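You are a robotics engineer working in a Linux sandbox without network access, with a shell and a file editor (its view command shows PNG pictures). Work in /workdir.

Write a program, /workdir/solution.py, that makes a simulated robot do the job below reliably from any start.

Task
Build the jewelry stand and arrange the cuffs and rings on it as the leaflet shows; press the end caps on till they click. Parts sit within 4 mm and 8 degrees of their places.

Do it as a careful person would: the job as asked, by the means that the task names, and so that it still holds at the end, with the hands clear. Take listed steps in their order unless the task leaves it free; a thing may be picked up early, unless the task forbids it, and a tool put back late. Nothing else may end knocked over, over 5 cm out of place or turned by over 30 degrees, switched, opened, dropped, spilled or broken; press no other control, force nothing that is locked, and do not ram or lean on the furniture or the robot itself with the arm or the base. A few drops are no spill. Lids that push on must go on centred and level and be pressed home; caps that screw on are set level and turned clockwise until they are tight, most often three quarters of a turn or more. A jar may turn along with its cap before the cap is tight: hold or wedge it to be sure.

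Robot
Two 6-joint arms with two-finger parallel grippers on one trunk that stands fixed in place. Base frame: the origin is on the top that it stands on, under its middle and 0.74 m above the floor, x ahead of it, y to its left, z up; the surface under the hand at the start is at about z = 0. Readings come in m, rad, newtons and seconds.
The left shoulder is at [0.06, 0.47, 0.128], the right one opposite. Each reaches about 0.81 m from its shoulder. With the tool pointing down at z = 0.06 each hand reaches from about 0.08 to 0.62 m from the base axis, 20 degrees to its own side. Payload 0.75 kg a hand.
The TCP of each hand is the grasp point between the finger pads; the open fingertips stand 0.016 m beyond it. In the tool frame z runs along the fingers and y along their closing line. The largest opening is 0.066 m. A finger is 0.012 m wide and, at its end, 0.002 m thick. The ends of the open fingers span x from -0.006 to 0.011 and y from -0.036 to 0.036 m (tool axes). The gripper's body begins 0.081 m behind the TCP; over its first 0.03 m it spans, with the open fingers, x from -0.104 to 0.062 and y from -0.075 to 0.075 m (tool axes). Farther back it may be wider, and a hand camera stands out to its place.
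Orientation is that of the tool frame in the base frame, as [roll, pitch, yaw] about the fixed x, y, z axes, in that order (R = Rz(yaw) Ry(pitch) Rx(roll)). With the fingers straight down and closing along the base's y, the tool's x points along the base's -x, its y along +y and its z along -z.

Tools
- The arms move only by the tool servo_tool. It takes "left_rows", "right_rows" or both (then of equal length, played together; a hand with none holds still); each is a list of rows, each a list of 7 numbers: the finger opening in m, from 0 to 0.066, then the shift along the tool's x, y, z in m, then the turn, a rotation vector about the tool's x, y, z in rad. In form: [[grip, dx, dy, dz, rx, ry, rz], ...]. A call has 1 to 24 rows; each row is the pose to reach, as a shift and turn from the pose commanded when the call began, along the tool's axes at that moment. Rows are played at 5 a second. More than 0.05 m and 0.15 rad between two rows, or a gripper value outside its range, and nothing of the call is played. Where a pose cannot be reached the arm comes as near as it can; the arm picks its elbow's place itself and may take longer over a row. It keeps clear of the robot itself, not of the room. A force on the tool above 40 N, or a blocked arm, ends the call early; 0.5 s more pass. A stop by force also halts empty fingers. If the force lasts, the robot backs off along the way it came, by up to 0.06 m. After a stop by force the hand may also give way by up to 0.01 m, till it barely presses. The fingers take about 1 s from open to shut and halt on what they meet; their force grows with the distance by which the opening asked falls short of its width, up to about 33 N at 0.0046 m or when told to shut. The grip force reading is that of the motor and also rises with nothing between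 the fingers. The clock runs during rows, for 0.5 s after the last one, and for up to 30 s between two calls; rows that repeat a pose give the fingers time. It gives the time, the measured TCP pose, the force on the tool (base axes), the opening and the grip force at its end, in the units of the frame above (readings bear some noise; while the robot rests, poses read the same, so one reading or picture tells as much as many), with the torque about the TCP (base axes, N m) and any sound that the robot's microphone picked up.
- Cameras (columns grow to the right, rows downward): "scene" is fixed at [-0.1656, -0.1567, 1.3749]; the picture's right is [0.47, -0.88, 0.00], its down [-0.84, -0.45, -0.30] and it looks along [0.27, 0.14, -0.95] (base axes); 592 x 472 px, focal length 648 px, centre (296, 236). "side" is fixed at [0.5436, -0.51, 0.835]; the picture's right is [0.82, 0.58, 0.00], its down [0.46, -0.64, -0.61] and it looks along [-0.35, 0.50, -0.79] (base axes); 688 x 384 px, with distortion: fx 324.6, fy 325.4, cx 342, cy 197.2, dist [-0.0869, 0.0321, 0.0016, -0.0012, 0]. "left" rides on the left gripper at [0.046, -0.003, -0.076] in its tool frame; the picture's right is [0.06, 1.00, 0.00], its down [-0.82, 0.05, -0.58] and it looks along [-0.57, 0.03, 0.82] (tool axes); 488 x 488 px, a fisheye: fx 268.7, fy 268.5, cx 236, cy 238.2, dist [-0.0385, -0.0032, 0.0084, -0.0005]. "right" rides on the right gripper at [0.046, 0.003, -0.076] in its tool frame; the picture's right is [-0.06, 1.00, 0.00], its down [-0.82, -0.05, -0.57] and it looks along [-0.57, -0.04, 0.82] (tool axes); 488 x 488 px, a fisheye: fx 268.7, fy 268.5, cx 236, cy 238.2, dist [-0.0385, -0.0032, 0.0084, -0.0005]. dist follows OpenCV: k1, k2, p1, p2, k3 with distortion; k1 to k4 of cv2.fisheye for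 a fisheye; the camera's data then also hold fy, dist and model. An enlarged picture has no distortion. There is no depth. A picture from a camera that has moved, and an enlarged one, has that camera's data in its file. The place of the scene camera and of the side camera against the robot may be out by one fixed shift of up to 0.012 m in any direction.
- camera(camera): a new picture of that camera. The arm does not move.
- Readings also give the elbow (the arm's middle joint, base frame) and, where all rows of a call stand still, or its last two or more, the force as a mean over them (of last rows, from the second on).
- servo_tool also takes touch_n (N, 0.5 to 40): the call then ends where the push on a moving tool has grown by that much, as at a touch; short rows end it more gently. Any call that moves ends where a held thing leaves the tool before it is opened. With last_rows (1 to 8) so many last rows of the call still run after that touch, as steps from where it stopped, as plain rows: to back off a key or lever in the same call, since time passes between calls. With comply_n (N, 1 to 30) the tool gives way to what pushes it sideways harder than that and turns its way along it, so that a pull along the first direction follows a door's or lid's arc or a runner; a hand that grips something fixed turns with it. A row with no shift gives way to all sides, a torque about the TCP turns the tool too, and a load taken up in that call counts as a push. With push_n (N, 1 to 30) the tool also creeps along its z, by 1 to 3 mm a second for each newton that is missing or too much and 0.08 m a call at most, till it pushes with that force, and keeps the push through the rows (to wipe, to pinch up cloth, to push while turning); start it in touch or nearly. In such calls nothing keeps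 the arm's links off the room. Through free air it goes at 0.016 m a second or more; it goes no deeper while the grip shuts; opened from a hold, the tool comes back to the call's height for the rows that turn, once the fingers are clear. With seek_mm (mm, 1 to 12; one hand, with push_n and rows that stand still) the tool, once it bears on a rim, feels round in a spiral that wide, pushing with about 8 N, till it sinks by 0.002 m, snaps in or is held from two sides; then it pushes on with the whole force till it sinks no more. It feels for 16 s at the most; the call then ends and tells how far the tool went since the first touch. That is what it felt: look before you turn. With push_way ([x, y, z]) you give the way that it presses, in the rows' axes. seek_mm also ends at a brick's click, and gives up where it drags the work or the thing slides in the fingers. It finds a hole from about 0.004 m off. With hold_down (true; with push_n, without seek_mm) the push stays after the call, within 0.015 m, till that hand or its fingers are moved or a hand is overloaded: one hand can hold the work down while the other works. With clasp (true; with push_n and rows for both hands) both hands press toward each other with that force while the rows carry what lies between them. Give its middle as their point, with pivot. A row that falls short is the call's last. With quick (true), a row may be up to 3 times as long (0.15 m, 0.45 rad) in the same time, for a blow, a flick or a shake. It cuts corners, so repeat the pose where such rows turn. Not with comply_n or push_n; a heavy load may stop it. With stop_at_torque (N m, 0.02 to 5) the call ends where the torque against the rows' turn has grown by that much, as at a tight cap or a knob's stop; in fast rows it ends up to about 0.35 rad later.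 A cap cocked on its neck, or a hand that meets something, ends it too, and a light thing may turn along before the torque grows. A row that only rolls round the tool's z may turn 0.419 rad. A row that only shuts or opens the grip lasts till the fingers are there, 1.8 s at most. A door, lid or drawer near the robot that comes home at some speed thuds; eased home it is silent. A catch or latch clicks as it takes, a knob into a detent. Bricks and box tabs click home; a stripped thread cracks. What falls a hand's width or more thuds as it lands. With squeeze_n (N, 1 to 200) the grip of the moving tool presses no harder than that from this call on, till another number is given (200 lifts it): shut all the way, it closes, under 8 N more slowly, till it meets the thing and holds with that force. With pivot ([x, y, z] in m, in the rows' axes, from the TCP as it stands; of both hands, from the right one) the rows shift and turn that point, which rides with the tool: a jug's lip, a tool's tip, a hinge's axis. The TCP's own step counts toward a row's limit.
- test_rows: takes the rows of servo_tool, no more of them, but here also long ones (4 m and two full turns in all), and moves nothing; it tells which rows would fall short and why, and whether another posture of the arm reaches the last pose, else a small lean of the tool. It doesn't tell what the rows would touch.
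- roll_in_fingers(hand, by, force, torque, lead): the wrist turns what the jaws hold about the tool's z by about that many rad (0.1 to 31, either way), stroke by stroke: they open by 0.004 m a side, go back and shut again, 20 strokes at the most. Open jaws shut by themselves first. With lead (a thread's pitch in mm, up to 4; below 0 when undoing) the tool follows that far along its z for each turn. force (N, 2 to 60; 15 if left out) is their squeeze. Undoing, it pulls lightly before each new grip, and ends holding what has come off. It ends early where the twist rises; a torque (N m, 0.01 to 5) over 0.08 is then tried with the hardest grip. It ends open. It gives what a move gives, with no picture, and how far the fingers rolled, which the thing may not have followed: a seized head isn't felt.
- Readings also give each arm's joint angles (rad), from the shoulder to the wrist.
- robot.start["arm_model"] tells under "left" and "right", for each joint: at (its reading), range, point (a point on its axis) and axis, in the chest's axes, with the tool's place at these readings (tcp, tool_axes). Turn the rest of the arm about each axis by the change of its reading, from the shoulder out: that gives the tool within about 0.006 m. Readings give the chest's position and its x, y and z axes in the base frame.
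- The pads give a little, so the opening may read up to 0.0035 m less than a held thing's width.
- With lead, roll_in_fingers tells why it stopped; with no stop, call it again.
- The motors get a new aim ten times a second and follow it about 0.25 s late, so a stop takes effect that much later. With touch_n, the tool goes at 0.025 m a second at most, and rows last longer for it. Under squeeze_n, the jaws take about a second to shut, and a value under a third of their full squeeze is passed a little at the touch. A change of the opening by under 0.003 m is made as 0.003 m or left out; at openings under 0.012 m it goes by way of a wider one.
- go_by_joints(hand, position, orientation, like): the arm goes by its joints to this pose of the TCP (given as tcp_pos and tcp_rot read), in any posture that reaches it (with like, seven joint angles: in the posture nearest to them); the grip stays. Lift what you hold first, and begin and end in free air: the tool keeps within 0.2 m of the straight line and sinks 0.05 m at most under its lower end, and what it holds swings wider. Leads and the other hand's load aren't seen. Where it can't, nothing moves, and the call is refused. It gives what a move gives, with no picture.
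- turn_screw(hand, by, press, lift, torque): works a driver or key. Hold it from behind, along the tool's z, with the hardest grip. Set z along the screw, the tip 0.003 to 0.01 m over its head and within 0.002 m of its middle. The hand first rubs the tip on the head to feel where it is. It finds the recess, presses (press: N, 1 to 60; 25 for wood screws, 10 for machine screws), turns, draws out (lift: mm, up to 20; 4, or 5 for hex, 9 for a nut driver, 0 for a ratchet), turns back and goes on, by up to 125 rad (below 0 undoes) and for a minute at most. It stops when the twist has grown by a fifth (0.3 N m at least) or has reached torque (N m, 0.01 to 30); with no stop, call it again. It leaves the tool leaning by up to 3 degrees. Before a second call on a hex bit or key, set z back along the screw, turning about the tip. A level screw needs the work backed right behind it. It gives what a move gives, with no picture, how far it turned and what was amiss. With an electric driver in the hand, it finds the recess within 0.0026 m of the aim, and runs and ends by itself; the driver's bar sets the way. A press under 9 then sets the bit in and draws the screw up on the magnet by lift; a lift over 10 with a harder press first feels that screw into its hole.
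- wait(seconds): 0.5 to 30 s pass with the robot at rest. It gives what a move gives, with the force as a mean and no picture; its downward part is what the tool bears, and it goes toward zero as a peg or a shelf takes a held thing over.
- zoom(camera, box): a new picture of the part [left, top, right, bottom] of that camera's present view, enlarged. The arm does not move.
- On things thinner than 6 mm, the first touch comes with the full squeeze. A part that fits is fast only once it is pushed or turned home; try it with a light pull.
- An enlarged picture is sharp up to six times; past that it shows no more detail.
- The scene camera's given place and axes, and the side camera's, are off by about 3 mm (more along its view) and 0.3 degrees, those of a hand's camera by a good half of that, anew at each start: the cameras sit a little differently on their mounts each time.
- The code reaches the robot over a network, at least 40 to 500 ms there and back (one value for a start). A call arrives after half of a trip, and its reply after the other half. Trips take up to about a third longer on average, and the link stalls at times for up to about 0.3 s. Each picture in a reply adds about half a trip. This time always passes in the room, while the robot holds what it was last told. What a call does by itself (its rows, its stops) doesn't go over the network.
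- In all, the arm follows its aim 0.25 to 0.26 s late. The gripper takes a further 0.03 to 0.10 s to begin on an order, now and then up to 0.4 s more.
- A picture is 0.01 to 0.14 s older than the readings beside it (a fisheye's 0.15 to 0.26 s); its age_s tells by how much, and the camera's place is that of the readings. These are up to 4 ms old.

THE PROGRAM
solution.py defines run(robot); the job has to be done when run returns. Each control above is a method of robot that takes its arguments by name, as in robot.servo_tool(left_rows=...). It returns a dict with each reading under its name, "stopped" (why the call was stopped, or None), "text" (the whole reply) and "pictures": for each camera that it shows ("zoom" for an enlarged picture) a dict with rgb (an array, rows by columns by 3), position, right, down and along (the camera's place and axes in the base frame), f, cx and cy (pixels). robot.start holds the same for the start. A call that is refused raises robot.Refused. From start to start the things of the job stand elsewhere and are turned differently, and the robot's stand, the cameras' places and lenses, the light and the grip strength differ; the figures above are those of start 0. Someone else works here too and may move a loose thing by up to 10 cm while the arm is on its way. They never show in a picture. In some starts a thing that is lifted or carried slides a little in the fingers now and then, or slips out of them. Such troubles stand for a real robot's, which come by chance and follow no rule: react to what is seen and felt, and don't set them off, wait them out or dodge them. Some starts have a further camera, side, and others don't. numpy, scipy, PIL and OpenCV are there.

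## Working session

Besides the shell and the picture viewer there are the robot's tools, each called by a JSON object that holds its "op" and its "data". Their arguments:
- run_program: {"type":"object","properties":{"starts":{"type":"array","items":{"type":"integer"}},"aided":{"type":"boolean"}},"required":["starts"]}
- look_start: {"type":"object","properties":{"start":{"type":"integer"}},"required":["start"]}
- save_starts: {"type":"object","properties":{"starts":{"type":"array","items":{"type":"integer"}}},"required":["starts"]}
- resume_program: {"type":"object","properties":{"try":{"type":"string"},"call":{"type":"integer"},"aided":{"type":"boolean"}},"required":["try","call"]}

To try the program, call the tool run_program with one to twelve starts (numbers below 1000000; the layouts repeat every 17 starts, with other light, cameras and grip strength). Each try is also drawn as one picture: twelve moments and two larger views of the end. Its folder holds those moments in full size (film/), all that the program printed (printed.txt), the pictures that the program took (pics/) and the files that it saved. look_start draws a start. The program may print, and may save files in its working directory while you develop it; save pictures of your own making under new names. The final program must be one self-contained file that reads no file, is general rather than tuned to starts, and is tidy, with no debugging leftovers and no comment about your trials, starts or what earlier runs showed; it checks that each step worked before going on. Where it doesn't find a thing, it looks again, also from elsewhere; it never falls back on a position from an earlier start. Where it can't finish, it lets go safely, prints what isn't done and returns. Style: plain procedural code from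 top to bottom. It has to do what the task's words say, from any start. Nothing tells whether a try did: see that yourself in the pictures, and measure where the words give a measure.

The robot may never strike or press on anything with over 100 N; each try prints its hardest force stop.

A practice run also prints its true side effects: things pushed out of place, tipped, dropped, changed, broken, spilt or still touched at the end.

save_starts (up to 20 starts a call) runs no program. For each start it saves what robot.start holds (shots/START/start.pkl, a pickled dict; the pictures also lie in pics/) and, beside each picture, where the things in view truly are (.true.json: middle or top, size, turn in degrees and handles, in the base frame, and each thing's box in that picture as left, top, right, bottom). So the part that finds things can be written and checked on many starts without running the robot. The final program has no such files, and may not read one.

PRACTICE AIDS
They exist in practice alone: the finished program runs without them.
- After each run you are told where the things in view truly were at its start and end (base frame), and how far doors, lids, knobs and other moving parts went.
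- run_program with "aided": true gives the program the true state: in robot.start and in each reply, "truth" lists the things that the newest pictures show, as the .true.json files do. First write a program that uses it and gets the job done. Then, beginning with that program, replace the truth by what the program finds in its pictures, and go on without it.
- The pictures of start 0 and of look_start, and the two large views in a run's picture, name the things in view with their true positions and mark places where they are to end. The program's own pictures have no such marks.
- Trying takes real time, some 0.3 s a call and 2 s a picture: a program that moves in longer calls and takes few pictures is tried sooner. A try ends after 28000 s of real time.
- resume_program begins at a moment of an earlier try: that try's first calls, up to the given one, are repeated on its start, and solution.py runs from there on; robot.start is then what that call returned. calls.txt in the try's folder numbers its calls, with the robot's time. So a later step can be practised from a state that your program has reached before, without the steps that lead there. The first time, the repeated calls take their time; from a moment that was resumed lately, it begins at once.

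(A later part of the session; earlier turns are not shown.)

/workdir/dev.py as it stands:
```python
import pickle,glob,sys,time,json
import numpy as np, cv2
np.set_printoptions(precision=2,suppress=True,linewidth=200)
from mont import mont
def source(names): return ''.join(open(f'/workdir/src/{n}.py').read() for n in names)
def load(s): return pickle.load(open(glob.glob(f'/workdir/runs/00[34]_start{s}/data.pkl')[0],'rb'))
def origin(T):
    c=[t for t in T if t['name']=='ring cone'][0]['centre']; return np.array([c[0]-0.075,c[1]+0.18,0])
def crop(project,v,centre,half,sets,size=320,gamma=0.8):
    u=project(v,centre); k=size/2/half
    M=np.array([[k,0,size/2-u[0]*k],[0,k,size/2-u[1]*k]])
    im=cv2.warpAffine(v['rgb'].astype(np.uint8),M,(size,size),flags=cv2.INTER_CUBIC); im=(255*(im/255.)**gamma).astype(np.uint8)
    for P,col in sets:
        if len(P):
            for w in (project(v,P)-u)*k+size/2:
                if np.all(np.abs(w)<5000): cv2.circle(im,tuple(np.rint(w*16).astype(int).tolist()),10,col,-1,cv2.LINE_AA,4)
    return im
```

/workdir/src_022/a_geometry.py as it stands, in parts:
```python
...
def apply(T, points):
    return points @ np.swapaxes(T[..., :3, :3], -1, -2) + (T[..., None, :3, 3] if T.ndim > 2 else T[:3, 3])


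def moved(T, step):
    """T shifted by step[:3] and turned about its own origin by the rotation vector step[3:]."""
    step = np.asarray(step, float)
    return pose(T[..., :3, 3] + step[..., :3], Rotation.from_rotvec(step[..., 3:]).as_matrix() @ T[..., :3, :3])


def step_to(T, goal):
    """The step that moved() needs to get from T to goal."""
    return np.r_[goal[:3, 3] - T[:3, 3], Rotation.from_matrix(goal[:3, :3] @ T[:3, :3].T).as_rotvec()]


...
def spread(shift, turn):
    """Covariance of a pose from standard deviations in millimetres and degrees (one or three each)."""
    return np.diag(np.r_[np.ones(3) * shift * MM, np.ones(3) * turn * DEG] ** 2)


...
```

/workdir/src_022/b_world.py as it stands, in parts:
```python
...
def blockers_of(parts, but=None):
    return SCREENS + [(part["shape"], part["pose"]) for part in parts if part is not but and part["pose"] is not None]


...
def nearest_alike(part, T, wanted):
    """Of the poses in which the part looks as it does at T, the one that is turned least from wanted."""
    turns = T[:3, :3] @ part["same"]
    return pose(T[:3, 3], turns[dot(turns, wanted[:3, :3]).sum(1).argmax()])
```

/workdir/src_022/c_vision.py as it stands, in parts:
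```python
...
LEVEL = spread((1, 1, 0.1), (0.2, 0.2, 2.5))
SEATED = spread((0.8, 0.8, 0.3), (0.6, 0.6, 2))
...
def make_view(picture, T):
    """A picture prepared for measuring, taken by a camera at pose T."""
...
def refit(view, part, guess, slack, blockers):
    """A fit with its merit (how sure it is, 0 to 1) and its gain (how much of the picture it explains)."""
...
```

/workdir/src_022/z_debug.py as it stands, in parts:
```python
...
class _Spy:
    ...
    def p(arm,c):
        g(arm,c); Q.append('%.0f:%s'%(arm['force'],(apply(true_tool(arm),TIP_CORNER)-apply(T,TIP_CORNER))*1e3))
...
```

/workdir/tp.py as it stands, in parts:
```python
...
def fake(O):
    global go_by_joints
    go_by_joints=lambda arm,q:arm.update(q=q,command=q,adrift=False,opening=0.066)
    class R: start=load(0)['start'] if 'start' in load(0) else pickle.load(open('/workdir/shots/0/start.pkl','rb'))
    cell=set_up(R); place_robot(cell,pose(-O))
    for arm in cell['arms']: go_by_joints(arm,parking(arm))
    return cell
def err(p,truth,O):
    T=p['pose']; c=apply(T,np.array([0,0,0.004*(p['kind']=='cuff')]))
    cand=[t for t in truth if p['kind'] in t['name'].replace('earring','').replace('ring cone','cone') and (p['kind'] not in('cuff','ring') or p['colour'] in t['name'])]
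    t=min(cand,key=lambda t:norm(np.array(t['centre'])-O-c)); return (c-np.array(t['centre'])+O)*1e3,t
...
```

{"op": "run_program", "data": {"starts": [1032,1024,1026,1027], "aided": true}}

```text
start 1032: the program ran to its end; ended at 2031 s after 1337 calls; force stops 0; side effects: none; picture: runs/023_start1032/film.png
truly, at the start (base frame, m): walnut upright middle [0.374, 0.235, 0.03], turned 179.0 degrees; walnut upright middle [0.261, 0.33, 0.017], turned 0.0 degrees; velvet bar middle [0.317, 0.369, 0.025], turned -2.0 degrees; gold cuff middle [0.306, -0.288, 0.033], turned -148.0 degrees; silver cuff middle [0.392, -0.273, 0.033], turned 168.0 degrees; black cuff middle [0.147, -0.208, 0.024], turned 150.0 degrees; teal cuff middle [0.286, -0.379, 0.028], turned 45.0 degrees; ring cone middle [0.45, -0.17, 0.047], turned -90.0 degrees; ring cone middle [0.45, -0.225, 0.047], turned -90.0 degrees; gold ring middle [0.236, -0.245, 0.014], turned 41.0 degrees; red ring middle [0.193, -0.16, 0.014], turned -109.0 degrees; silver ring middle [0.468, -0.342, 0.014], turned -92.0 degrees; green ring middle [0.146, -0.118, 0.005], turned 76.0 degrees; pink earring dish middle [0.241, -0.049, 0.022], turned -26.0 degrees; brass end cap middle [0.235, 0.193, 0.016], turned -15.0 degrees; brass end cap middle [0.201, 0.289, 0.016], turned -131.0 degrees
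truly, at the end (base frame, m): walnut upright middle [0.41, -0.076, 0.071], turned -90.0 degrees; walnut upright middle [0.411, 0.096, 0.071], turned 90.0 degrees; velvet bar middle [0.41, 0.011, 0.098], turned 89.0 degrees; gold cuff middle [0.411, 0.065, 0.093], turned 90.0 degrees; silver cuff middle [0.412, 0.028, 0.093], turned -91.0 degrees; black cuff middle [0.41, -0.008, 0.092], turned -91.0 degrees; teal cuff middle [0.41, -0.044, 0.093], turned -91.0 degrees; ring cone middle [0.333, -0.07, 0.049], turned -101.0 degrees; ring cone middle [0.333, -0.015, 0.049], turned -136.0 degrees; gold ring middle [0.333, -0.016, 0.034], turned 56.0 degrees; red ring middle [0.333, -0.015, 0.043], turned 180.0 degrees; silver ring middle [0.334, -0.072, 0.034], turned 65.0 degrees; green ring middle [0.333, -0.071, 0.043], turned -163.0 degrees; pink earring dish middle [0.34, 0.069, 0.029], turned 4.0 degrees; brass end cap middle [0.41, -0.076, 0.123], turned -91.0 degrees; brass end cap middle [0.411, 0.096, 0.123], turned -89.0 degrees
Setback: the gold cap doesn't go in
Setback: the silver ring has slid too far in the fingers
Setback: no place to put the silver ring down
Setback: no place to put the silver ring down
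Setback: no place to put the silver ring down
Not done: silver cuff

start 1024: the program ran to its end; ended at 1231 s after 814 calls; force stops 0; side effects: none; picture: runs/023_start1024/film.png
truly, at the start (base frame, m): walnut upright middle [0.352, 0.314, 0.064], turned -180.0 degrees; walnut upright middle [0.139, 0.313, 0.064], turned 119.0 degrees; velvet bar middle [0.233, 0.357, 0.025], turned 97.0 degrees; gold cuff middle [0.159, -0.194, 0.033], turned 13.0 degrees; silver cuff middle [0.163, -0.091, 0.033], turned -54.0 degrees; black cuff middle [0.383, -0.373, 0.033], turned 117.0 degrees; teal cuff middle [0.11, 0.024, 0.024], turned -22.0 degrees; ring cone middle [0.4, -0.17, 0.047], turned -90.0 degrees; ring cone middle [0.4, -0.225, 0.047], turned -90.0 degrees; gold ring middle [0.35, -0.165, 0.014], turned -117.0 degrees; red ring middle [0.121, -0.278, 0.005], turned 72.0 degrees; silver ring middle [0.2, -0.375, 0.014], turned 150.0 degrees; green ring middle [0.399, -0.278, 0.014], turned 88.0 degrees; pink earring dish middle [0.173, 0.112, 0.022], turned 119.0 degrees; brass end cap middle [0.095, -0.049, 0.007], turned 58.0 degrees; brass end cap middle [0.162, 0.229, 0.016], turned 143.0 degrees
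truly, at the end (base frame, m): walnut upright middle [0.36, -0.076, 0.071], turned -90.0 degrees; walnut upright middle [0.36, 0.096, 0.071], turned -89.0 degrees; velvet bar middle [0.36, 0.011, 0.098], turned -90.0 degrees; gold cuff middle [0.361, 0.065, 0.093], turned -90.0 degrees; silver cuff middle [0.362, 0.027, 0.093], turned -90.0 degrees; black cuff middle [0.361, -0.009, 0.093], turned 90.0 degrees; teal cuff middle [0.36, -0.044, 0.093], turned -90.0 degrees; ring cone middle [0.283, -0.069, 0.049], turned -107.0 degrees; ring cone middle [0.283, -0.015, 0.049], turned -138.0 degrees; gold ring middle [0.283, -0.015, 0.034], turned -72.0 degrees; red ring middle [0.283, -0.014, 0.043], turned 72.0 degrees; silver ring middle [0.283, -0.069, 0.034], turned -78.0 degrees; green ring middle [0.283, -0.07, 0.043], turned 133.0 degrees; pink earring dish middle [0.289, 0.069, 0.029], turned -91.0 degrees; brass end cap middle [0.36, -0.076, 0.123], turned 90.0 degrees; brass end cap middle [0.36, 0.096, 0.123], turned 91.0 degrees
Setback: the left arm was stopped: stopped in row 12 (left hand): the held thing left the tool; the commanded pose is now the measured one
Done: both caps clicked, and all parts are in their places.

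start 1026: the program ran to its end; ended at 1285 s after 893 calls; force stops 0; side effects: none; picture: runs/023_start1026/film.png
truly, at the start (base frame, m): walnut upright middle [0.427, 0.283, 0.064], turned -153.0 degrees; walnut upright middle [0.327, 0.177, 0.064], turned -33.0 degrees; velvet bar middle [0.249, 0.298, 0.025], turned -175.0 degrees; gold cuff middle [0.149, -0.094, 0.024], turned -1.0 degrees; silver cuff middle [0.235, -0.365, 0.033], turned -17.0 degrees; black cuff middle [0.166, -0.328, 0.024], turned -174.0 degrees; teal cuff middle [0.165, -0.197, 0.024], turned -176.0 degrees; ring cone middle [0.45, -0.22, 0.047], turned -90.0 degrees; ring cone middle [0.45, -0.275, 0.047], turned -90.0 degrees; gold ring middle [0.213, 0.033, 0.014], turned 100.0 degrees; red ring middle [0.365, -0.304, 0.014], turned 108.0 degrees; silver ring middle [0.33, -0.405, 0.014], turned -25.0 degrees; green ring middle [0.347, -0.212, 0.014], turned -59.0 degrees; pink earring dish middle [0.191, 0.126, 0.022], turned 96.0 degrees; brass end cap middle [0.27, 0.122, 0.016], turned 104.0 degrees; brass end cap middle [0.195, 0.19, 0.016], turned 116.0 degrees
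truly, at the end (base frame, m): walnut upright middle [0.41, 0.046, 0.071], turned 90.0 degrees; walnut upright middle [0.411, -0.125, 0.071], turned -90.0 degrees; velvet bar middle [0.411, -0.039, 0.098], turned -90.0 degrees; gold cuff middle [0.41, 0.015, 0.093], turned -90.0 degrees; silver cuff middle [0.409, -0.022, 0.093], turned -90.0 degrees; black cuff middle [0.41, -0.057, 0.093], turned 90.0 degrees; teal cuff middle [0.41, -0.094, 0.093], turned -90.0 degrees; ring cone middle [0.333, -0.12, 0.049], turned -107.0 degrees; ring cone middle [0.333, -0.065, 0.049], turned -150.0 degrees; gold ring middle [0.333, -0.066, 0.034], turned -36.0 degrees; red ring middle [0.333, -0.065, 0.043], turned 145.0 degrees; silver ring middle [0.333, -0.12, 0.034], turned 100.0 degrees; green ring middle [0.333, -0.12, 0.043], turned -11.0 degrees; pink earring dish middle [0.34, 0.02, 0.029], turned 36.0 degrees; brass end cap middle [0.411, -0.125, 0.123], turned 90.0 degrees; brass end cap middle [0.41, 0.046, 0.123], turned -90.0 degrees
Setback: the green ring isn't where it was
Done: both caps clicked, and all parts are in their places.

start 1027: the program ran to its end; ended at 1383 s after 921 calls; force stops 0; side effects: none; picture: runs/023_start1027/film.png
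truly, at the start (base frame, m): walnut upright middle [0.276, 0.365, 0.064], turned 10.0 degrees; walnut upright middle [0.303, 0.233, 0.064], turned 35.0 degrees; velvet bar middle [0.192, 0.306, 0.025], turned 2.0 degrees; gold cuff middle [0.407, -0.285, 0.033], turned -151.0 degrees; silver cuff middle [0.239, -0.118, 0.033], turned 10.0 degrees; black cuff middle [0.314, -0.257, 0.033], turned -144.0 degrees; teal cuff middle [0.213, 0.07, 0.033], turned -171.0 degrees; ring cone middle [0.45, -0.12, 0.047], turned -90.0 degrees; ring cone middle [0.45, -0.175, 0.047], turned -90.0 degrees; gold ring middle [0.328, -0.342, 0.005], turned 117.0 degrees; red ring middle [0.172, -0.126, 0.005], turned -9.0 degrees; silver ring middle [0.473, -0.288, 0.014], turned 60.0 degrees; green ring middle [0.229, -0.337, 0.01], turned 149.0 degrees; pink earring dish middle [0.216, -0.043, 0.022], turned 28.0 degrees; brass end cap middle [0.163, 0.178, 0.012], turned 61.0 degrees; brass end cap middle [0.238, 0.367, 0.016], turned 10.0 degrees
truly, at the end (base frame, m): walnut upright middle [0.41, 0.146, 0.071], turned -90.0 degrees; walnut upright middle [0.411, -0.026, 0.071], turned 90.0 degrees; velvet bar middle [0.411, 0.06, 0.098], turned 90.0 degrees; gold cuff middle [0.41, 0.115, 0.093], turned 90.0 degrees; silver cuff middle [0.41, 0.078, 0.093], turned -90.0 degrees; black cuff middle [0.41, 0.043, 0.093], turned 90.0 degrees; teal cuff middle [0.41, 0.005, 0.093], turned 90.0 degrees; ring cone middle [0.333, -0.02, 0.049], turned -107.0 degrees; ring cone middle [0.333, 0.035, 0.049], turned -133.0 degrees; gold ring middle [0.332, 0.035, 0.034], turned -135.0 degrees; red ring middle [0.332, 0.035, 0.043], turned 10.0 degrees; silver ring middle [0.333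, -0.02, 0.034], turned -118.0 degrees; green ring middle [0.332, -0.021, 0.043], turned -102.0 degrees; pink earring dish middle [0.339, 0.119, 0.029], turned 75.0 degrees; brass end cap middle [0.41, 0.146, 0.123], turned 90.0 degrees; brass end cap middle [0.411, -0.026, 0.123], turned 91.0 degrees
Done: both caps clicked, and all parts are in their places.
```

```bash
cd /workdir && python3 st.py 023 | cut -c1-700; cat v/mc0.txt v/mc1.txt | grep -vE "ok (cuR\*:[0-9] )*$" | cut -c1-220; cat v/mc0.txt v/mc1.txt | wc -l
```

```text
023_start1024 uprL@65:2 uprL@103:11,-1 barL@138: 
   REPLY 152 stopped in row 12 (left hand): the held thing left the tool; the commanded pose is now the measured one ['stopped in row 12 (left hand): the
   
   SETBACK 152 the left arm was stopped: stopped in row 12 (left hand): the held thing left the tool; the commanded pose is now the m
   s169 barL@169:0 capR@208:0 press@243:-0,PT12 capL@267:1 press@300:-0,PT18 cufR@326:1 cufL@369:2 cufR@413:1 cufR@465:2 conR@515:-0 conR@560:-1 rinR@600:-0 rinR@640:-0 rinR@682:0 LOST@689 rinR@722:-1 disL@758:-1 LOST@767 1231 END calls 814 cpu 113 real 1255
023_start1026 uprR@64:0 uprL@96:11,12,-0 barL@167:0 capR@218:-0 press@265:0,PT22 capL@300:-0 press@336:1,PT15 cufR@364:2 cufR@419:1 cufR@470:1 cufR@522:1 conR@568:-1 conR@607:-1 rinR@644:-1 rinR@698:1 LOST@705 rinR@742:-1 LOST@749 rinR@777: 
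   SETBACK 780 the green ring isn't where it was
   s795 rinR@795:-0 LOST@802 disL@833:-0 1285 END calls 893 cpu 85 real 1289
023_start1027 uprL@67:-0 uprL@102:11,-1 barL@148:-0 capL@193:-1 press@225:1,PT18 capL@261:0 press@296:0,PT21 cufR*@326:-0 cufL@361:1 cufR*@408:-0 cufL@440:2 cufR@491:1 cufL@545:2 conR@589:-0 conR@627:10,-2 rinR@671:54,1 rinR@729:0 LOST@737 rinR@770:-0 rinR@810:1 disL@863:-0 1383 END calls 921 cpu 100 real 1385
023_start1032 uprL@74:1 uprL@109:-1 barL@146:-0 capR@189:10,9,9,10,10,9,9,8,9,10,10,9,10,10,-1 
   SETBACK 336 the gold cap doesn't go in
   LOST@347 s376 capR@376:12,8,9,0 press@437:1,PT17 capL@464:1 LOST@470 LOST@473 press@496:1,PT15 cufR*@525:2 cufL@555:2 cufR@598:-1 cufR@649:-0 cufR@690:0 conR@731:12,-0 conR@767:-1 rinR@805:-0 rinR@846:26 
   SETBACK 870 the silver ring has slid too far in the fingers
   
   SETBACK 874 no place to put the silver ring down
   
   SETBACK 875 no place to put the silver ring down
   
   SETBACK 876 no place to put the silver ring down
   s954 rinR@954:-1 rinR@1000:-1 disL@1044:1 
   inspect gold cuff False 0.74/0.63/5 0.66/0.51/4 0.62/0.56/6 0.57/0.53/2 [3.1 0.6 0.7] err[ 0.1 -0.5 0.2] tilt 1/3
   cufL@1101:1 cufL@1142:1 cufL@1184:1 cufL@1223:1 
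   inspect gold cuff False 0.72/0.62/6 0.66/0.57/3 0.59/0.53/6 0.47/0.28/2 [2.6 1. 0.7] err[0.7 0. 0.2] tilt 1/4
   cufL@1280:1 
   inspect silver cuff False 0.64/0.50/6 0.53/0.42/2 0.55/0.50/6 0.46/0.29/2 [ 3.1 -0.7 0.6] err[ 1.1 -0.7 0.1] tilt 0/33
   2030 END calls 1337 cpu 111 real 1984
20 [325.  60.] 49s ok cuR!:1 cuR*:5 
25 [325.  60.] 44s ok cuR*:4 cuR!:1 
34 [375.  60.] 59s ok upL*:9 cuR*:5 cuR*:4 
37 [375. -40.] 50s ok cuR!:1 
51 [375. -40.] 64s ok upL*:4 
57 [375. -40.] 47s ok upL*:6 upL*:9 
64 [325. -40.] 50s ok cuR*:13 
74 [375. -40.] 43s ok upL*:9 caL:10 
81 [375.  10.] 47s ok cuR!:1 cuR*:4 
82 [325. -40.] 47s ok cuR*:10 
83 [325.  60.] 55s ok upL*:9 cuR*:4 
95 [375.  10.] 10s FAIL black cuff ['no way to take the black cuff']
86
```

```bash
cd /workdir && grep -E "inspect.*cuff|(sight|lower|inhand).*" runs/023_start1032/log.txt | awk '$1>1500' | grep -vE "ring|dish" | sed -E 's/ +/ /g; s/\[ /[/g; s/ \]/]/g' | cut -c1-200 | tail -42; echo; grep -hE "inspect.*(cuff|cone|ring)" runs/023_start102*/log.txt runs/021*/log.txt | sed -E 's/ +/ /g; s/\[ /[/g; s/ \]/]/g' | awk '{print $3,$4,$(NF)}' | sort | uniq -c | awk '{printf "%s %s %s x%s; ",$2,$3,$4,$1}'
```

```text
1530 inhand 1023 0.68 0.68 0.69 slid [0.3 -0.1 0.5 -0. 0.4 -0.] err[-0.2 0.3 -1.] tilt 0/0
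1548 lower 1037 -1.1 of 44 [-41.7 -80. 41.4][-0. -0. 120.] err[0.3 0. -1.6] tilt 0/1
1597 inhand 1062 0.62 0.62 0.63 slid [0.6 0. 0.2 0. -0.1 -0.] err[1.2 -1. 0.1] tilt 0/0
1619 lower 1080 0.6 of 13 [-35. 58.6 29.6][-0. -0. 30.] err[0. -0.4 0.6] tilt 0/0
1664 inspect gold cuff False 0.74/0.63/5 0.66/0.51/4 0.62/0.56/6 0.57/0.53/2 [3.1 0.6 0.7] err[0.1 -0.5 0.2] tilt 1/3
1664 inspect silver cuff True 0.64/0.48/6 0.48/0.32/3 0.56/0.51/7 0.40/0.25/2 [2.1 0.4 1.] err[0.1 -0.5 0.5] tilt 1/3
1664 inspect black cuff True 0.61/0.58/6 0.49/0.29/2 0.61/0.54/6 0.63/0.47/3 [2.1 0.6 0.5] err[0.1 -0.4 0.] tilt 0/3
1664 inspect teal cuff True 0.62/0.59/6 0.45/0.38/2 0.74/0.71/6 0.60/0.40/3 [1.6 0.3 0.7] err[0.6 0.3 0.2] tilt 1/3
1676 sight 1105 gold cuff 0.64/0.61 0.67/0.63 moved [0.2 -0.1 0.2 -0. -0.1 0.3] [38.3 54.4 89.4][1. 1. -89.] err[0.2 -0.6 0.4] tilt 1/3
1680 sight 1109 gold cuff 0.69/0.64 0.70/0.64 moved [-0.1 0.2 0.2 0. -0. -0.2] [38.2 54.6 89.6][1. 1. -89.] err[0.2 -0.4 0.6] tilt 1/3
1692 inhand 1116 0.62 0.62 0.72 slid [-0.1 -0.1 0.5 -0. 0.4 0.] err[0.1 -1.5 0.3] tilt 0/3
1713 lower 1132 1.2 of 45 [38. 53.2 89.7][1. -0. -90.] err[-0. -0.8 0.7] tilt 1/4
1724 sight 1142 gold cuff 0.65/0.59 0.66/0.64 moved [0.4 0.2 0.2 -0.1 -0. 0.3] [38.1 54.8 88.7][0. -0. -90.] err[0.1 -1.2 -0.3] tilt 0/4
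1729 sight 1145 gold cuff 0.65/0.53 0.67/0.62 moved [0.3 0. 0.1 0. -0. 0.4] [38.3 54.8 88.8][0. -0. -89.] err[0.3 -1.2 -0.2] tilt 0/4
1733 sight 1149 gold cuff 0.64/0.61 0.68/0.61 moved [0. 0.1 0.2 -0.1 -0. -0.1] [38.3 54.9 89.][0. -0. -89.] err[0.3 -1.1 0.] tilt 0/4
1750 inhand 1160 0.63 0.63 0.71 slid [-0.2 -0.1 -0.6 -0. 0.8 0.] err[0.3 -0.9 -0.2] tilt 1/3
1769 lower 1175 1.1 of 45 [38.1 53.9 89.5][0. -0. -90.] err[0.1 -1.1 0.5] tilt 1/3
1779 sight 1184 gold cuff 0.63/0.60 0.67/0.59 moved [0.3 -0.2 0.2 -0. -0. 0.7] [37.5 54.3 88.7][0. -0. -89.] err[0.5 -0.7 -0.3] tilt 0/4
1790 sight 1188 silver cuff 0.81/0.80 0.83/0.80 moved [0.4 -0.7 0.1 0.1 -0. 0.] [37.7 18.5 90.4][1. 0. -90.] err[0.7 -0.5 1.4] tilt 1/4
1795 sight 1192 silver cuff 0.79/0.78 0.80/0.78 moved [0. 0.1 0. 0.1 0. 0.1] [37.8 18.6 90.4][1. 0. -90.] err[0.7 -0.4 1.4] tilt 1/4
1810 inhand 1201 0.62 0.61 0.65 slid [0.1 -0. 0.9 0. 0.2 0.] err[0.4 -0. 0.5] tilt 0/3
1828 lower 1215 0.9 of 45 [38. 17.8 89.5][0. -1. -90.] err[0.9 -0.1 0.5] tilt 1/3
1836 sight 1223 silver cuff 0.73/0.60 0.79/0.76 moved [0.3 -0.1 0.2 0.1 -0. 0.3] [37.9 18.1 88.7][0. -0. -90.] err[0.9 0.1 -0.3] tilt 0/4
1841 sight 1226 silver cuff 0.71/0.60 0.80/0.77 moved [-0.1 -0. 0.2 0.1 -0. 0.2] [37.8 18. 88.9][0. 0. -89.] err[0.8 0. -0.1] tilt 0/4
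1844 sight 1229 silver cuff 0.73/0.60 0.77/0.74 moved [-0. 0. 0.2 0.1 -0. -0.2] [37.8 18.1 89.][0. 0. -89.] err[0.8 0.1 0.] tilt 0/4
1859 inhand 1238 0.63 0.61 0.67 slid [0.4 0. -0.2 -0. 0.1 0.] err[1. -0.3 1.] tilt 0/3
1879 lower 1254 0.7 of 45 [37.2 16.4 89.3][0. -1. -90.] err[0.2 -0.6 0.3] tilt 1/4
1888 sight 1262 silver cuff 0.76/0.66 0.80/0.78 moved [-0. 0. 0.2 -0. -0. -0.1] [35.6 18. 88.7][-0. 0. -90.] err[0.6 0. -0.3] tilt 0/4
1932 inspect gold cuff False 0.72/0.62/6 0.66/0.57/3 0.59/0.53/6 0.47/0.28/2 [2.6 1. 0.7] err[0.7 0. 0.2] tilt 1/4
1932 inspect silver cuff True 0.63/0.45/6 0.40/0.35/3 0.53/0.49/6 0.49/0.35/2 [0.4 -0.7 0.3] err[0.4 -0.8 -0.2] tilt 0/4
1932 inspect black cuff True 0.60/0.58/6 0.51/0.37/2 0.62/0.58/6 0.64/0.63/3 [2.4 0.7 -0.2] err[0.4 0.7 -0.7] tilt 0/4
1932 inspect teal cuff True 0.63/0.61/6 0.36/0.25/2 0.70/0.66/6 0.60/0.45/3 [1.8 -0.2 0.7] err[0.6 -0.2 0.2] tilt 3/4
1943 sight 1284 gold cuff 0.65/0.62 0.66/0.62 moved [0.1 0.2 0.1 -0. -0. -0.] [37.7 55.3 89.3][-1. 0. -89.] err[0.7 0.3 0.3] tilt 1/4
1947 sight 1287 gold cuff 0.70/0.66 0.70/0.65 moved [-0. 0. 0.1 -0. -0. 0.1] [37.7 55.3 89.4][-1. 0. -89.] err[0.7 0.3 0.4] tilt 1/4
1958 inhand 1294 0.61 0.61 0.73 slid [-0.8 -0.1 0.8 -0. 0.2 0.] err[0.8 0.1 0.7] tilt 1/4
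1980 lower 1311 1.1 of 45 [37.9 54.5 89.6][0. -0. -90.] err[0.8 -0.5 0.6] tilt 0/5
1990 sight 1320 gold cuff 0.63/0.60 0.66/0.62 moved [-1.1 -0.1 0.1 -0. -0. 0.3] [36.3 54.2 88.6][0. -0. -90.] err[0.3 -0.8 -0.4] tilt 0/1
2030 inspect gold cuff True 0.74/0.69/6 0.68/0.61/4 0.62/0.58/6 0.54/0.43/2 [1.9 -0.1 0.1] err[0.9 -1.1 -0.4] tilt 0/1
2030 inspect silver cuff False 0.64/0.50/6 0.53/0.42/2 0.55/0.50/6 0.46/0.29/2 [3.1 -0.7 0.6] err[1.1 -0.7 0.1] tilt 0/33
2030 inspect black cuff True 0.60/0.55/6 0.53/0.33/2 0.67/0.64/6 0.69/0.51/3 [2. 0.4 0.2] err[2. 0.4 0.7] tilt 1/24
2030 inspect teal cuff True 0.63/0.59/6 0.43/0.33/2 0.70/0.60/6 0.63/0.55/4 [2. -0. 0.5] err[1.8 -0. 0.] tilt 3/26

black cuff 0/3 x3; black cuff 1/3 x1; black cuff 2/3 x1; gold cuff 1/3 x3; gold cuff 2/3 x2; gold ring 0/0 x5; green ring 0/0 x4; green ring 1/0 x1; red ring 0/0 x5; silver cuff 0/3 x2; silver cuff 1/3 x1; silver cuff 2/3 x1; silver cuff 3/3 x1; silver ring 0/0 x3; silver ring 2/0 x1; silver ring 5/0 x1; teal cuff 1/3 x2; teal cuff 2/3 x2; teal cuff 3/3 x1; walnut cone 0/0 x2; walnut cone 1/0 x8; 
```

```bash
cd /workdir && export OMP_NUM_THREADS=1 OPENBLAS_NUM_THREADS=1 && cat > tr.py <<'EOF'
import sys,glob,pickle,numpy as np
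np.set_printoptions(precision=0,suppress=True,linewidth=200)
r,a,b=sys.argv[1],int(sys.argv[2]),int(sys.argv[3]); names=sys.argv[4:]; last=None
for f in sorted(glob.glob(f'/workdir/runs/{r}/ov/[0-9]*.pkl'),key=lambda f:int(f.split('/')[-1][:-4])):
    n=int(f.split('/')[-1][:-4])
    if not a<=n<=b: continue
    d=pickle.load(open(f,'rb')); T=d['truth']; T=T['things'] if isinstance(T,dict) else T
    s=' '.join('%s%s t%s'%(t['name'].split()[0][:3],((np.array(t['centre'])-d['O'])*1e3).round().astype(int).tolist(),t.get('tilt')) for t in T if any(k in t['name'] for k in names)).replace(', ',',')
    own=' '.join('%s'%(p[:3,3]*1e3).round(1).tolist() for k,p in d['parts'] if p is not None and names[0] in k)
    if (s,own)!=last: print(n,s,'| own',own)
    last=s,own
EOF
python3 tr.py 023_start1032 500 1340 bar cuff | cut -c1-210 | awk 'NR<26 || $1>1250'
```

```text
504 vel[35,1,98] t15 gol[-69,-298,33] t0 sil[17,-283,33] t0 bla[-228,-218,24] t0 tea[-88,-389,28] t13 | own [35.1, -1.4, 96.4]
525 vel[36,1,98] t15 gol[-69,-298,33] t0 sil[17,-283,33] t0 bla[-228,-218,24] t0 tea[-88,-389,28] t13 | own [35.1, -1.4, 96.4]
542 vel[36,1,98] t15 gol[-247,-17,49] t0 sil[17,-283,33] t0 bla[-228,-218,24] t0 tea[-88,-389,28] t13 | own [35.1, -1.4, 96.4]
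545 vel[36,1,98] t15 gol[-247,-16,26] t1 sil[17,-283,33] t0 bla[-228,-218,24] t0 tea[-88,-389,28] t13 | own [35.1, -1.4, 96.4]
555 vel[36,1,98] t15 gol[-248,-16,24] t0 sil[17,-283,33] t0 bla[-228,-218,24] t0 tea[-88,-389,28] t13 | own [35.1, -1.4, 96.4]
572 vel[36,1,98] t15 gol[36,54,160] t0 sil[17,-283,33] t0 bla[-228,-218,24] t0 tea[-88,-389,28] t13 | own [35.1, -1.4, 96.4]
577 vel[36,1,98] t15 gol[35,54,141] t1 sil[17,-283,33] t0 bla[-228,-218,24] t0 tea[-88,-389,28] t13 | own [35.1, -1.4, 96.4]
593 vel[36,1,98] t15 gol[35,55,94] t1 sil[17,-283,33] t0 bla[-228,-218,24] t0 tea[-88,-389,28] t13 | own [35.1, -1.4, 96.4]
598 vel[36,1,98] t15 gol[38,54,93] t4 sil[17,-283,33] t0 bla[-228,-218,24] t0 tea[-88,-389,28] t13 | own [35.1, -1.4, 96.4]
616 vel[36,1,98] t15 gol[38,54,93] t4 sil[34,20,161] t1 bla[-228,-218,24] t0 tea[-88,-389,28] t13 | own [35.1, -1.4, 96.4]
624 vel[36,1,98] t15 gol[38,54,93] t4 sil[36,19,144] t1 bla[-228,-218,24] t0 tea[-88,-389,28] t13 | own [35.3, -0.1, 96.0]
644 vel[36,1,98] t15 gol[38,54,93] t4 sil[36,19,93] t1 bla[-228,-218,24] t0 tea[-88,-389,28] t13 | own [35.3, -0.1, 96.0]
649 vel[36,1,98] t15 gol[38,54,93] t4 sil[37,18,93] t4 bla[-228,-218,24] t0 tea[-88,-389,28] t13 | own [35.3, -1.1, 96.8]
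653 vel[36,1,98] t15 gol[38,54,93] t4 sil[37,18,93] t4 bla[-228,-218,24] t0 tea[-88,-389,28] t13 | own [35.3, -0.1, 96.5]
665 vel[36,1,98] t15 gol[38,54,93] t4 sil[37,18,93] t4 bla[34,-16,159] t0 tea[-88,-389,28] t13 | own [35.3, -0.1, 96.5]
669 vel[36,1,98] t15 gol[38,54,93] t4 sil[37,18,93] t4 bla[36,-18,143] t0 tea[-88,-389,28] t13 | own [35.4, -0.4, 95.9]
685 vel[36,1,98] t15 gol[38,55,93] t4 sil[37,19,93] t4 bla[33,-18,93] t1 tea[-88,-389,28] t13 | own [35.4, -0.3, 95.6]
690 vel[36,1,98] t15 gol[38,55,93] t3 sil[37,19,93] t3 bla[36,-17,93] t3 tea[-88,-389,28] t13 | own [35.4, -0.3, 95.6]
694 vel[36,1,98] t15 gol[38,55,93] t3 sil[37,19,93] t3 bla[36,-17,93] t3 tea[-88,-389,28] t13 | own [35.4, -0.2, 95.3]
707 vel[36,1,98] t15 gol[38,55,93] t3 sil[37,19,93] t3 bla[36,-17,93] t3 tea[35,-53,161] t1 | own [35.4, -0.2, 95.3]
712 vel[36,1,98] t15 gol[38,55,93] t3 sil[37,19,93] t3 bla[36,-17,93] t3 tea[36,-54,142] t1 | own [35.4, -0.2, 95.3]
727 vel[36,1,98] t15 gol[38,55,93] t3 sil[37,19,93] t3 bla[37,-17,93] t3 tea[35,-54,94] t1 | own [35.4, -0.2, 95.3]
731 vel[36,1,98] t15 gol[38,55,93] t3 sil[37,19,93] t3 bla[37,-17,93] t3 tea[36,-54,93] t3 | own [35.4, -0.2, 95.3]
1105 vel[36,1,98] t15 gol[38,55,93] t3 sil[37,19,93] t3 bla[37,-17,93] t3 tea[36,-54,93] t3 | own [37.1, 1.2, 95.9]
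1116 vel[36,1,98] t15 gol[36,55,162] t3 sil[37,19,93] t4 bla[36,-17,93] t4 tea[36,-54,93] t4 | own [37.1, 1.2, 95.9]
1257 vel[36,1,98] t15 gol[37,55,93] t4 sil[35,19,94] t3 bla[37,-18,93] t4 tea[36,-54,93] t4 | own [36.2, 0.3, 95.9]
1262 vel[36,1,98] t15 gol[37,55,93] t4 sil[35,18,93] t4 bla[37,-18,93] t4 tea[36,-54,93] t4 | own [36.2, 0.3, 95.9]
1266 vel[36,1,98] t15 gol[37,55,93] t4 sil[35,18,93] t4 bla[37,-18,93] t4 tea[36,-54,93] t4 | own [36.2, 0.2, 95.7]
1284 vel[36,1,98] t15 gol[37,55,93] t4 sil[35,18,93] t4 bla[37,-18,93] t4 tea[36,-54,93] t4 | own [37.6, 0.7, 96.2]
1294 vel[36,1,98] t15 gol[33,54,161] t4 sil[35,18,93] t4 bla[37,-18,93] t4 tea[36,-54,93] t4 | own [37.6, 0.7, 96.2]
1299 vel[36,1,98] t15 gol[37,55,143] t5 sil[35,18,93] t4 bla[37,-18,93] t4 tea[36,-54,93] t4 | own [37.6, 0.7, 96.2]
1314 vel[35,1,98] t46 gol[38,54,96] t5 sil[37,18,93] t33 bla[35,-18,92] t24 tea[35,-54,93] t26 | own [37.6, 0.7, 96.2]
1320 vel[35,1,98] t46 gol[36,55,93] t1 sil[37,18,93] t33 bla[35,-18,92] t24 tea[35,-54,93] t26 | own [37.6, 0.7, 96.2]
```

```bash
cd /workdir && awk '/PLAN 189/,/PLAN 464/' runs/023_start1032/log.txt | grep -E "PLAN|PUT|sight|inhand|aim|lower|SETB|travel|grip" | sed -E 's/ +/ /g; s/\[ /[/g; s/ \]/]/g' | cut -c1-180 | head -62; python3 tr.py 023_start1032 189 437 upright cap | cut -c1-200 | head -20
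```

```text
307 PLAN 189 gold cap right cost 5.0 direct w22 tilts 31 30 0.4s
315 travel 191 l 8s q [0. -23. 94. 0. 110. 0.] miss [2.8 -7.8 0.4 -1.7 -1.6 1.7] 
325 travel 193 r 10s q [77. 55. 38. -5. 54. -2.] miss [5.7 0.5 -1.2 0.7 -1.8 4.7] 
326 sight 195 gold cap 0.72/0.71 0.81/0.78 0.72/0.71 0.44/0.38 moved [-0.5 -1.1 -0.2 0.1 -0.1 0.5] [-140.3 182.2 15.7][-1. 1. 164.] err[-0.3 -0.8 -0.3] tilt 1/0
334 sight 202 gold cap 0.72/0.70 0.82/0.78 moved [0.2 0.5 -0.3 0. -0. -0.1] [-140.1 182.7 15.4][-1. 1. 164.] err[-0.1 -0.3 -0.6] tilt 1/0
346 grip 0.0 -> 21.4 25.9
354 travel 213 r 6s q [60. 22. 77. -31. 65. 62.] miss [-1.5 -2.5 1. 1. 1. 3.] 
355 inhand 215 0.77 0.75 0.74 slid [0. -0. -0.7 -0. 1.6 -0.] err[-0.3 -0.9 -0.] tilt 1/1
355 aim 0.63 goal [1. -0.9 0.] err[-0.3 -0.9 -0.] tilt 1/1
358 aim 0.78 goal [2.7 -1. 0.] err[-1.2 -0.9 0.7] tilt 0/1
368 lower 225 9.5 of 9 [38.3 -86.4 133.6][-0. -0. 90.] err[-0.7 -0.4 0.6] tilt 0/1
380 lower 235 9.4 of 9 [38.1 -85.8 133.5][-0. -0. 90.] err[-0.9 -0.8 0.5] tilt 1/1
389 lower 242 9.2 of 9 [39.1 -85.5 133.2][-0. -0. 90.] err[-0.9 -0.5 0.2] tilt 1/1
392 inhand 245 0.76 0.76 0.77 slid [0. 0. -0.2 0. 1.2 0.] err[-0.9 -1.7 0.1] tilt 1/1
392 aim 0.59 goal [3.5 -0.8 0.] err[-0.9 -1.7 0.1] tilt 1/1
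395 aim 0.74 goal [4.2 -0.8 0.] err[-1.9 -0.6 0.] tilt 0/1
402 lower 253 9.6 of 9 [39. -84. 133.6][-0. -1. 90.] err[-2. -1. -0.4] tilt 1/1
410 lower 259 9.5 of 9 [40.1 -87. 133.5][-0. -0. 90.] err[-0.9 -1. 0.5] tilt 0/1
416 lower 264 9.0 of 9 [40.2 -84.7 133.][-0. -0. 90.] err[-1.8 -0.7 0.] tilt 1/1
419 inhand 267 0.64 0.66 0.66 slid [-0.2 0. 0.6 0. 0.8 0.] err[0.1 -0.8 -0.7] tilt 1/1
419 aim 0.55 goal [4.2 -0.8 -0.] err[0.1 -0.8 -0.7] tilt 1/1
422 aim 0.65 goal [3.6 -0.6 -0.] err[-0.9 -1.3 0.] tilt 0/1
429 lower 275 8.9 of 9 [37.4 -86.8 132.9][-0. -0. 90.] err[-1.6 -0.8 -0.1] tilt 0/0
437 lower 281 8.1 of 9 [40.7 -86.3 132.2][-1. -0. 90.] err[-1.3 -1.3 0.2] tilt 1/2
452 lower 293 8.9 of 9 [39.4 -85.8 133.][-1. -0. 90.] err[-1.6 -0.8 0.] tilt 1/2
455 inhand 296 0.71 0.75 0.74 slid [0.1 0. -0.6 0. 2.3 0.] err[-1.2 -0.6 0.5] tilt 2/2
455 aim 0.56 goal [3.6 -0.6 0.] err[-1.2 -0.6 0.5] tilt 2/2
459 aim 0.74 goal [2.7 -0.8 0.] err[-0.7 -0.3 0.6] tilt 0/1
468 lower 307 9.6 of 9 [37.3 -86.6 133.7][-0. -1. 90.] err[-1.7 -0.6 0.7] tilt 1/1
475 lower 312 9.6 of 9 [40.5 -85.1 133.6][-0. -0. 90.] err[-0.5 -0.1 0.6] tilt 1/0
482 lower 318 9.0 of 9 [35.9 -83.5 133.][-1. -0. 90.] err[-1.1 -0.5 0.] tilt 1/1
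485 inhand 321 0.77 0.77 0.78 slid [0.2 -0. -0.7 0. 1. 0.] err[-2.4 -1.6 1.2] tilt 1/0
485 aim 0.54 goal [2.7 -0.8 0.] err[-2.4 -1.6 1.2] tilt 1/0
491 aim 0.70 goal [2.7 -0.3 0.] err[-2.1 -1.9 0.5] tilt 0/1
496 lower 330 9.7 of 9 [39.2 -87.5 133.7][-0. -0. 90.] err[-1.8 -1.5 0.7] tilt 1/1
502 lower 335 9.5 of 9 [38.5 -82.8 133.5][-0. -0. 90.] err[-2.5 -1.8 0.5] tilt 0/1
504 SETBACK 336 the gold cap doesn't go in
507 grip 49.7 -> 49.7 0.1
521 travel 342 r 9s q [72. 33. 86. 40. 50. -92.] miss [-2.4 0.9 3.6 0.2 0.3 -6.6] 
522 inhand 344 0.70 0.70 0.69 slid [-0.1 -0. 0.3 -0. 1.4 -0.] err[-0.5 -0.7 -1.3] tilt 2/1
522 aim goal [0. 0. 0.] err[-0.5 -0.7 -1.3] tilt 2/1
525 aim goal [0. 0. 0.] err[-0.4 -0.6 -1.3] tilt 0/1
533 lower 353 -0.6 of 0 [-247.3 55.1 6.4][-0. 0. -135.] err[-0.3 -0.9 -0.6] tilt 0/1
534 grip 31.2 -> 31.3 0.1
537 sight 357 gold cap 0.86/0.86 0.89/0.86 moved [-0.4 0.5 -1.2 -0.4 -1.1 -0.2] [-247.7 55.6 5.8][1. 1. -135.] err[0.3 -0.4 -1.2] tilt 1/0
537 PUT gold cap aside [-247.7 55.6 5.8][1. 1. -135.]
547 travel 359 r 10s q [0. -23. 94. 0. 110. 0.] miss [1.5 -3. -3. -1.7 -0. 6.5] 
547 PLAN 376 gold cap right cost 2.6 direct w22 tilts 1 0 0.7s
563 travel 378 r 16s q [85. 42. 59. -4. 77. 124.] miss [-2.9 -2.2 8. -0.1 -3.3 0.5] 
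565 sight 380 gold cap 0.73/0.67 0.76/0.75 0.75/0.73 0.42/0.41 moved [1.3 -0.1 0.2 0.1 0.2 0.2] [-246.4 55.5 5.9][1. 1. -135.] err[1.6 -0.5 -1.1] tilt 1/0
568 sight 383 gold cap 0.67/0.64 0.73/0.71 0.73/0.71 0.41/0.38 moved [-0.2 0.5 1. 0.3 0.4 0.2] [-246.6 56. 6.9][0. 1. -135.] err[1.4 0. -0.1] tilt 1/0
577 grip 0.0 -> 21.2 25.9
590 travel 393 r 11s q [51. 36. 49. -3. 94. -135.] miss [-0.9 8.2 -12.6 -2.3 11.1 1.8] 
591 inhand 395 0.72 0.73 0.79 slid [0.1 0. -0.4 0. 1.1 0.] err[0.1 -0.6 0.2] tilt 1/0
591 aim 0.62 goal [2.7 -0.3 0.] err[0.1 -0.6 0.2] tilt 1/0
598 aim 0.59 goal [2.7 -0.3 0.] err[0.6 -0.8 -0.6] tilt 0/1
602 lower 404 12.2 of 9 [37.5 -86.6 136.2][-0. -0. 90.] err[0.5 -0.6 0.2] tilt 1/1
612 lower 412 8.3 of 9 [38.2 -85.5 132.3][-0. -1. 90.] err[0.2 -0.5 -0.7] tilt 1/1
620 lower 418 8.7 of 9 [39.1 -85.3 132.7][-0. -1. 90.] err[0.1 -0.3 -0.3] tilt 1/1
623 inhand 421 0.77 0.77 0.74 slid [-0.1 -0. 0. -0. -0.1 0.] err[0.7 -0.1 -0.1] tilt 0/1
623 aim 0.61 goal [2.7 -0.3 0.] err[0.7 -0.1 -0.1] tilt 0/1
626 aim 0.59 goal [2.7 -0.3 0.] err[0.5 -0.2 0.] tilt 0/1
189 wal[35,-86,71] t0 wal[35,86,71] t0 bra[-140,183,16] t0 bra[-174,279,16] t0 | own [35.0, 85.8, 70.2] [35.8, -86.7, 70.3]
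195 wal[35,-86,71] t0 wal[35,86,71] t0 bra[-140,183,16] t0 bra[-174,279,16] t0 | own [34.8, 86.3, 70.1] [35.7, -87.0, 69.7]
215 wal[35,-86,71] t0 wal[35,86,71] t0 bra[36,-86,160] t1 bra[-174,279,16] t0 | own [34.8, 86.3, 70.1] [35.7, -87.0, 69.7]
218 wal[35,-86,71] t0 wal[35,86,71] t0 bra[36,-85,138] t1 bra[-174,279,16] t0 | own [34.8, 86.3, 70.1] [36.4, -86.7, 69.7]
245 wal[36,-86,71] t0 wal[35,87,71] t0 bra[38,-86,162] t1 bra[-174,279,16] t0 | own [34.8, 86.3, 70.1] [36.3, -86.6, 70.6]
248 wal[36,-86,71] t0 wal[35,87,71] t0 bra[40,-85,139] t1 bra[-174,279,16] t0 | own [34.8, 86.3, 70.1] [36.9, -86.5, 71.3]
267 wal[36,-85,71] t0 wal[35,86,71] t0 bra[41,-87,163] t1 bra[-174,279,16] t0 | own [34.8, 86.3, 70.1] [36.1, -86.4, 72.2]
270 wal[36,-85,71] t0 wal[35,86,71] t0 bra[40,-85,138] t1 bra[-174,279,16] t0 | own [34.8, 86.3, 70.1] [36.1, -86.4, 72.2]
296 wal[35,-86,71] t0 wal[35,87,71] t0 bra[40,-85,162] t2 bra[-174,279,16] t0 | own [34.8, 86.3, 70.1] [35.0, -86.1, 72.7]
300 wal[35,-86,71] t0 wal[35,87,71] t0 bra[39,-87,137] t1 bra[-174,279,16] t0 | own [34.8, 86.3, 70.1] [35.0, -86.1, 72.7]
321 wal[36,-85,71] t0 wal[35,87,71] t0 bra[39,-87,161] t0 bra[-174,279,16] t0 | own [34.8, 86.3, 70.1] [34.5, -86.0, 72.7]
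326 wal[36,-85,71] t0 wal[35,87,71] t0 bra[40,-85,138] t1 bra[-174,279,16] t0 | own [34.8, 86.3, 70.1] [34.5, -86.0, 72.7]
344 wal[36,-84,71] t1 wal[35,87,71] t0 bra[-245,55,32] t1 bra[-174,279,16] t0 | own [34.8, 86.3, 70.1] [34.3, -85.9, 73.1]
347 wal[36,-84,71] t1 wal[35,87,71] t0 bra[-248,56,14] t1 bra[-174,279,16] t0 | own [34.8, 86.3, 70.1] [34.3, -85.9, 73.1]
357 wal[36,-84,71] t1 wal[35,87,71] t0 bra[-248,56,7] t0 bra[-174,279,16] t0 | own [34.8, 86.3, 70.1] [34.3, -85.9, 73.1]
395 wal[36,-84,71] t1 wal[35,87,71] t0 bra[35,-87,158] t0 bra[-174,279,16] t0 | own [34.8, 86.3, 70.1] [34.3, -85.9, 73.1]
401 wal[36,-84,71] t1 wal[35,87,71] t0 bra[38,-86,138] t1 bra[-174,279,16] t0 | own [34.8, 86.3, 70.1] [34.3, -85.9, 73.1]
421 wal[36,-84,71] t1 wal[35,87,71] t0 bra[35,-86,163] t1 bra[-174,279,16] t0 | own [34.8, 86.3, 70.1] [34.3, -85.9, 73.1]
424 wal[36,-84,71] t1 wal[35,87,71] t0 bra[38,-87,139] t1 bra[-174,279,16] t0 | own [34.8, 86.3, 70.1] [34.3, -85.9, 73.1]
437 wal[36,-85,71] t0 wal[35,86,71] t0 bra[36,-85,124] t0 bra[-174,279,16] t0 | own [34.8, 86.3, 70.1] [34.3, -85.9, 73.1]
```

```bash
cd /workdir && export OMP_NUM_THREADS=1 OPENBLAS_NUM_THREADS=1 && cat > lk.py <<'EOF'
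from tp import *
def looks(r,a=0,b=9999):
    for f in sorted(glob.glob(f'/workdir/runs/{r}/ov/[0-9]*.pkl'),key=lambda f:int(f.split('/')[-1][:-4])):
        n=int(f.split('/')[-1][:-4])
        if a<=n<=b: yield n,pickle.load(open(f,'rb'))
_c={}
def restore(d):
    if 'c' not in _c: _c['c']=fake(np.zeros(3))
    cell=_c['c']; rgb=cv2.imdecode(d['png'],1)
    v=make_view(dict(rgb=rgb,f=d['f'][0],fy=d['f'][1],cx=d['centre'][0]+.5,cy=d['centre'][1]+.5,model='fisheye',dist=d['fisheye']),d['T'])
    v.update(free=np.unpackbits(d['free'])[:rgb[...,0].size].reshape(rgb.shape[:2]),doubt=d['doubt'],tool=d['tool']); held=None
    for p,(n,T) in zip(cell['parts'],d['parts']):
        p['pose']=T; p['seat']=None
        if T is not None:
            for s in cell['seats']:
                if s['name']==n and norm((s['pose']-T)[:3,3])<0.007: p['seat']=s; s['part']=p
        elif d['held'] and d['held'][0]==n and held is None: held=p; p['in hand']=d['held'][1]
    t=d['truth']; return cell,v,held,(t['things'] if isinstance(t,dict) else t)
EOF
cat > f1.py <<'EOF'
from lk import *
import collections
E=collections.defaultdict(list)
for r in sorted(glob.glob('runs/02[013]_start*')):
    for n,d in looks(r[5:]):
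        if not d['held'] or d['held'][0].split()[1] not in('cap','cuff','bar'): continue
        cell,v,held,truth=restore(d); H=v['tool']@held['in hand']
        S=[s for s in cell['seats'] if s['name']==held['name'] and norm((s['pose']-H)[:2,3])<0.01]
        if not S: continue
        for s in S[0]['parents']:
            p=s['part']; bl=[*blockers_of(cell['parts'],p),(held['shape'],H)]; old=p['pose']
            t=np.array(err(p,truth,d['O'])[1]['centre'])-d['O']; top=np.array([0,0,0.055*(p['kind']=='upright')])
            seat=nearest_alike(p,s['pose'],old); out=[]
            for g,sl in ((old,SEATED),(moved(seat,step_to(seat,old)*[.5,.5,0,0,0,.5]),LEVEL),(seat,spread((0.5,0.5,0.05),(0.05,0.05,1)))):
                q=refit(v,p,g,sl,bl); ok=q['weakest']>0.4 and q['length']>2*p['shape']['radius']
                out.append((apply(q['pose'] if ok else g,top)-t)[:2]*1e3)
            out.append((s['pose'][:3,3]-t)[:2]*1e3); E[held['kind']].append(np.r_[np.ravel(out),ok])
for k,x in E.items():
    x=np.array(x); print(k,len(x),'ok',x[:,-1].mean(),'\n mean',x[:,:-1].mean(0),'\n rms',np.sqrt((x[:,:-1]**2).mean(0)),'\n max',np.abs(x[:,:-1]).max(0))
EOF
python3 f1.py
```

```text
bar 44 ok 0.045454545454545456 
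 mean [-0.01 -0.45 -0.05 -0.32 -0.24  0.   -0.25 -0.02] 
 rms [0.45 0.72 0.4  0.53 0.5  0.47 0.5  0.45] 
 max [0.8  1.56 0.88 1.1  1.   1.   1.   1.  ]
cap 50 ok 0.3 
 mean [ 0.5  -0.9  -0.31 -0.7  -0.43 -0.47 -0.48 -0.36] 
 rms [1.33 1.21 0.73 0.93 0.7  0.78 0.69 0.72] 
 max [3.7  2.29 2.18 1.97 1.4  2.   1.   2.  ]
cuff 114 ok 0.37719298245614036 
 mean [ 0.09 -0.14 -0.16 -0.17 -0.41  0.   -0.54  0.13] 
 rms [0.59 0.81 0.41 0.88 0.66 0.93 0.74 0.96] 
 max [2.65 2.37 1.32 2.65 1.   2.12 1.   2.  ]
```

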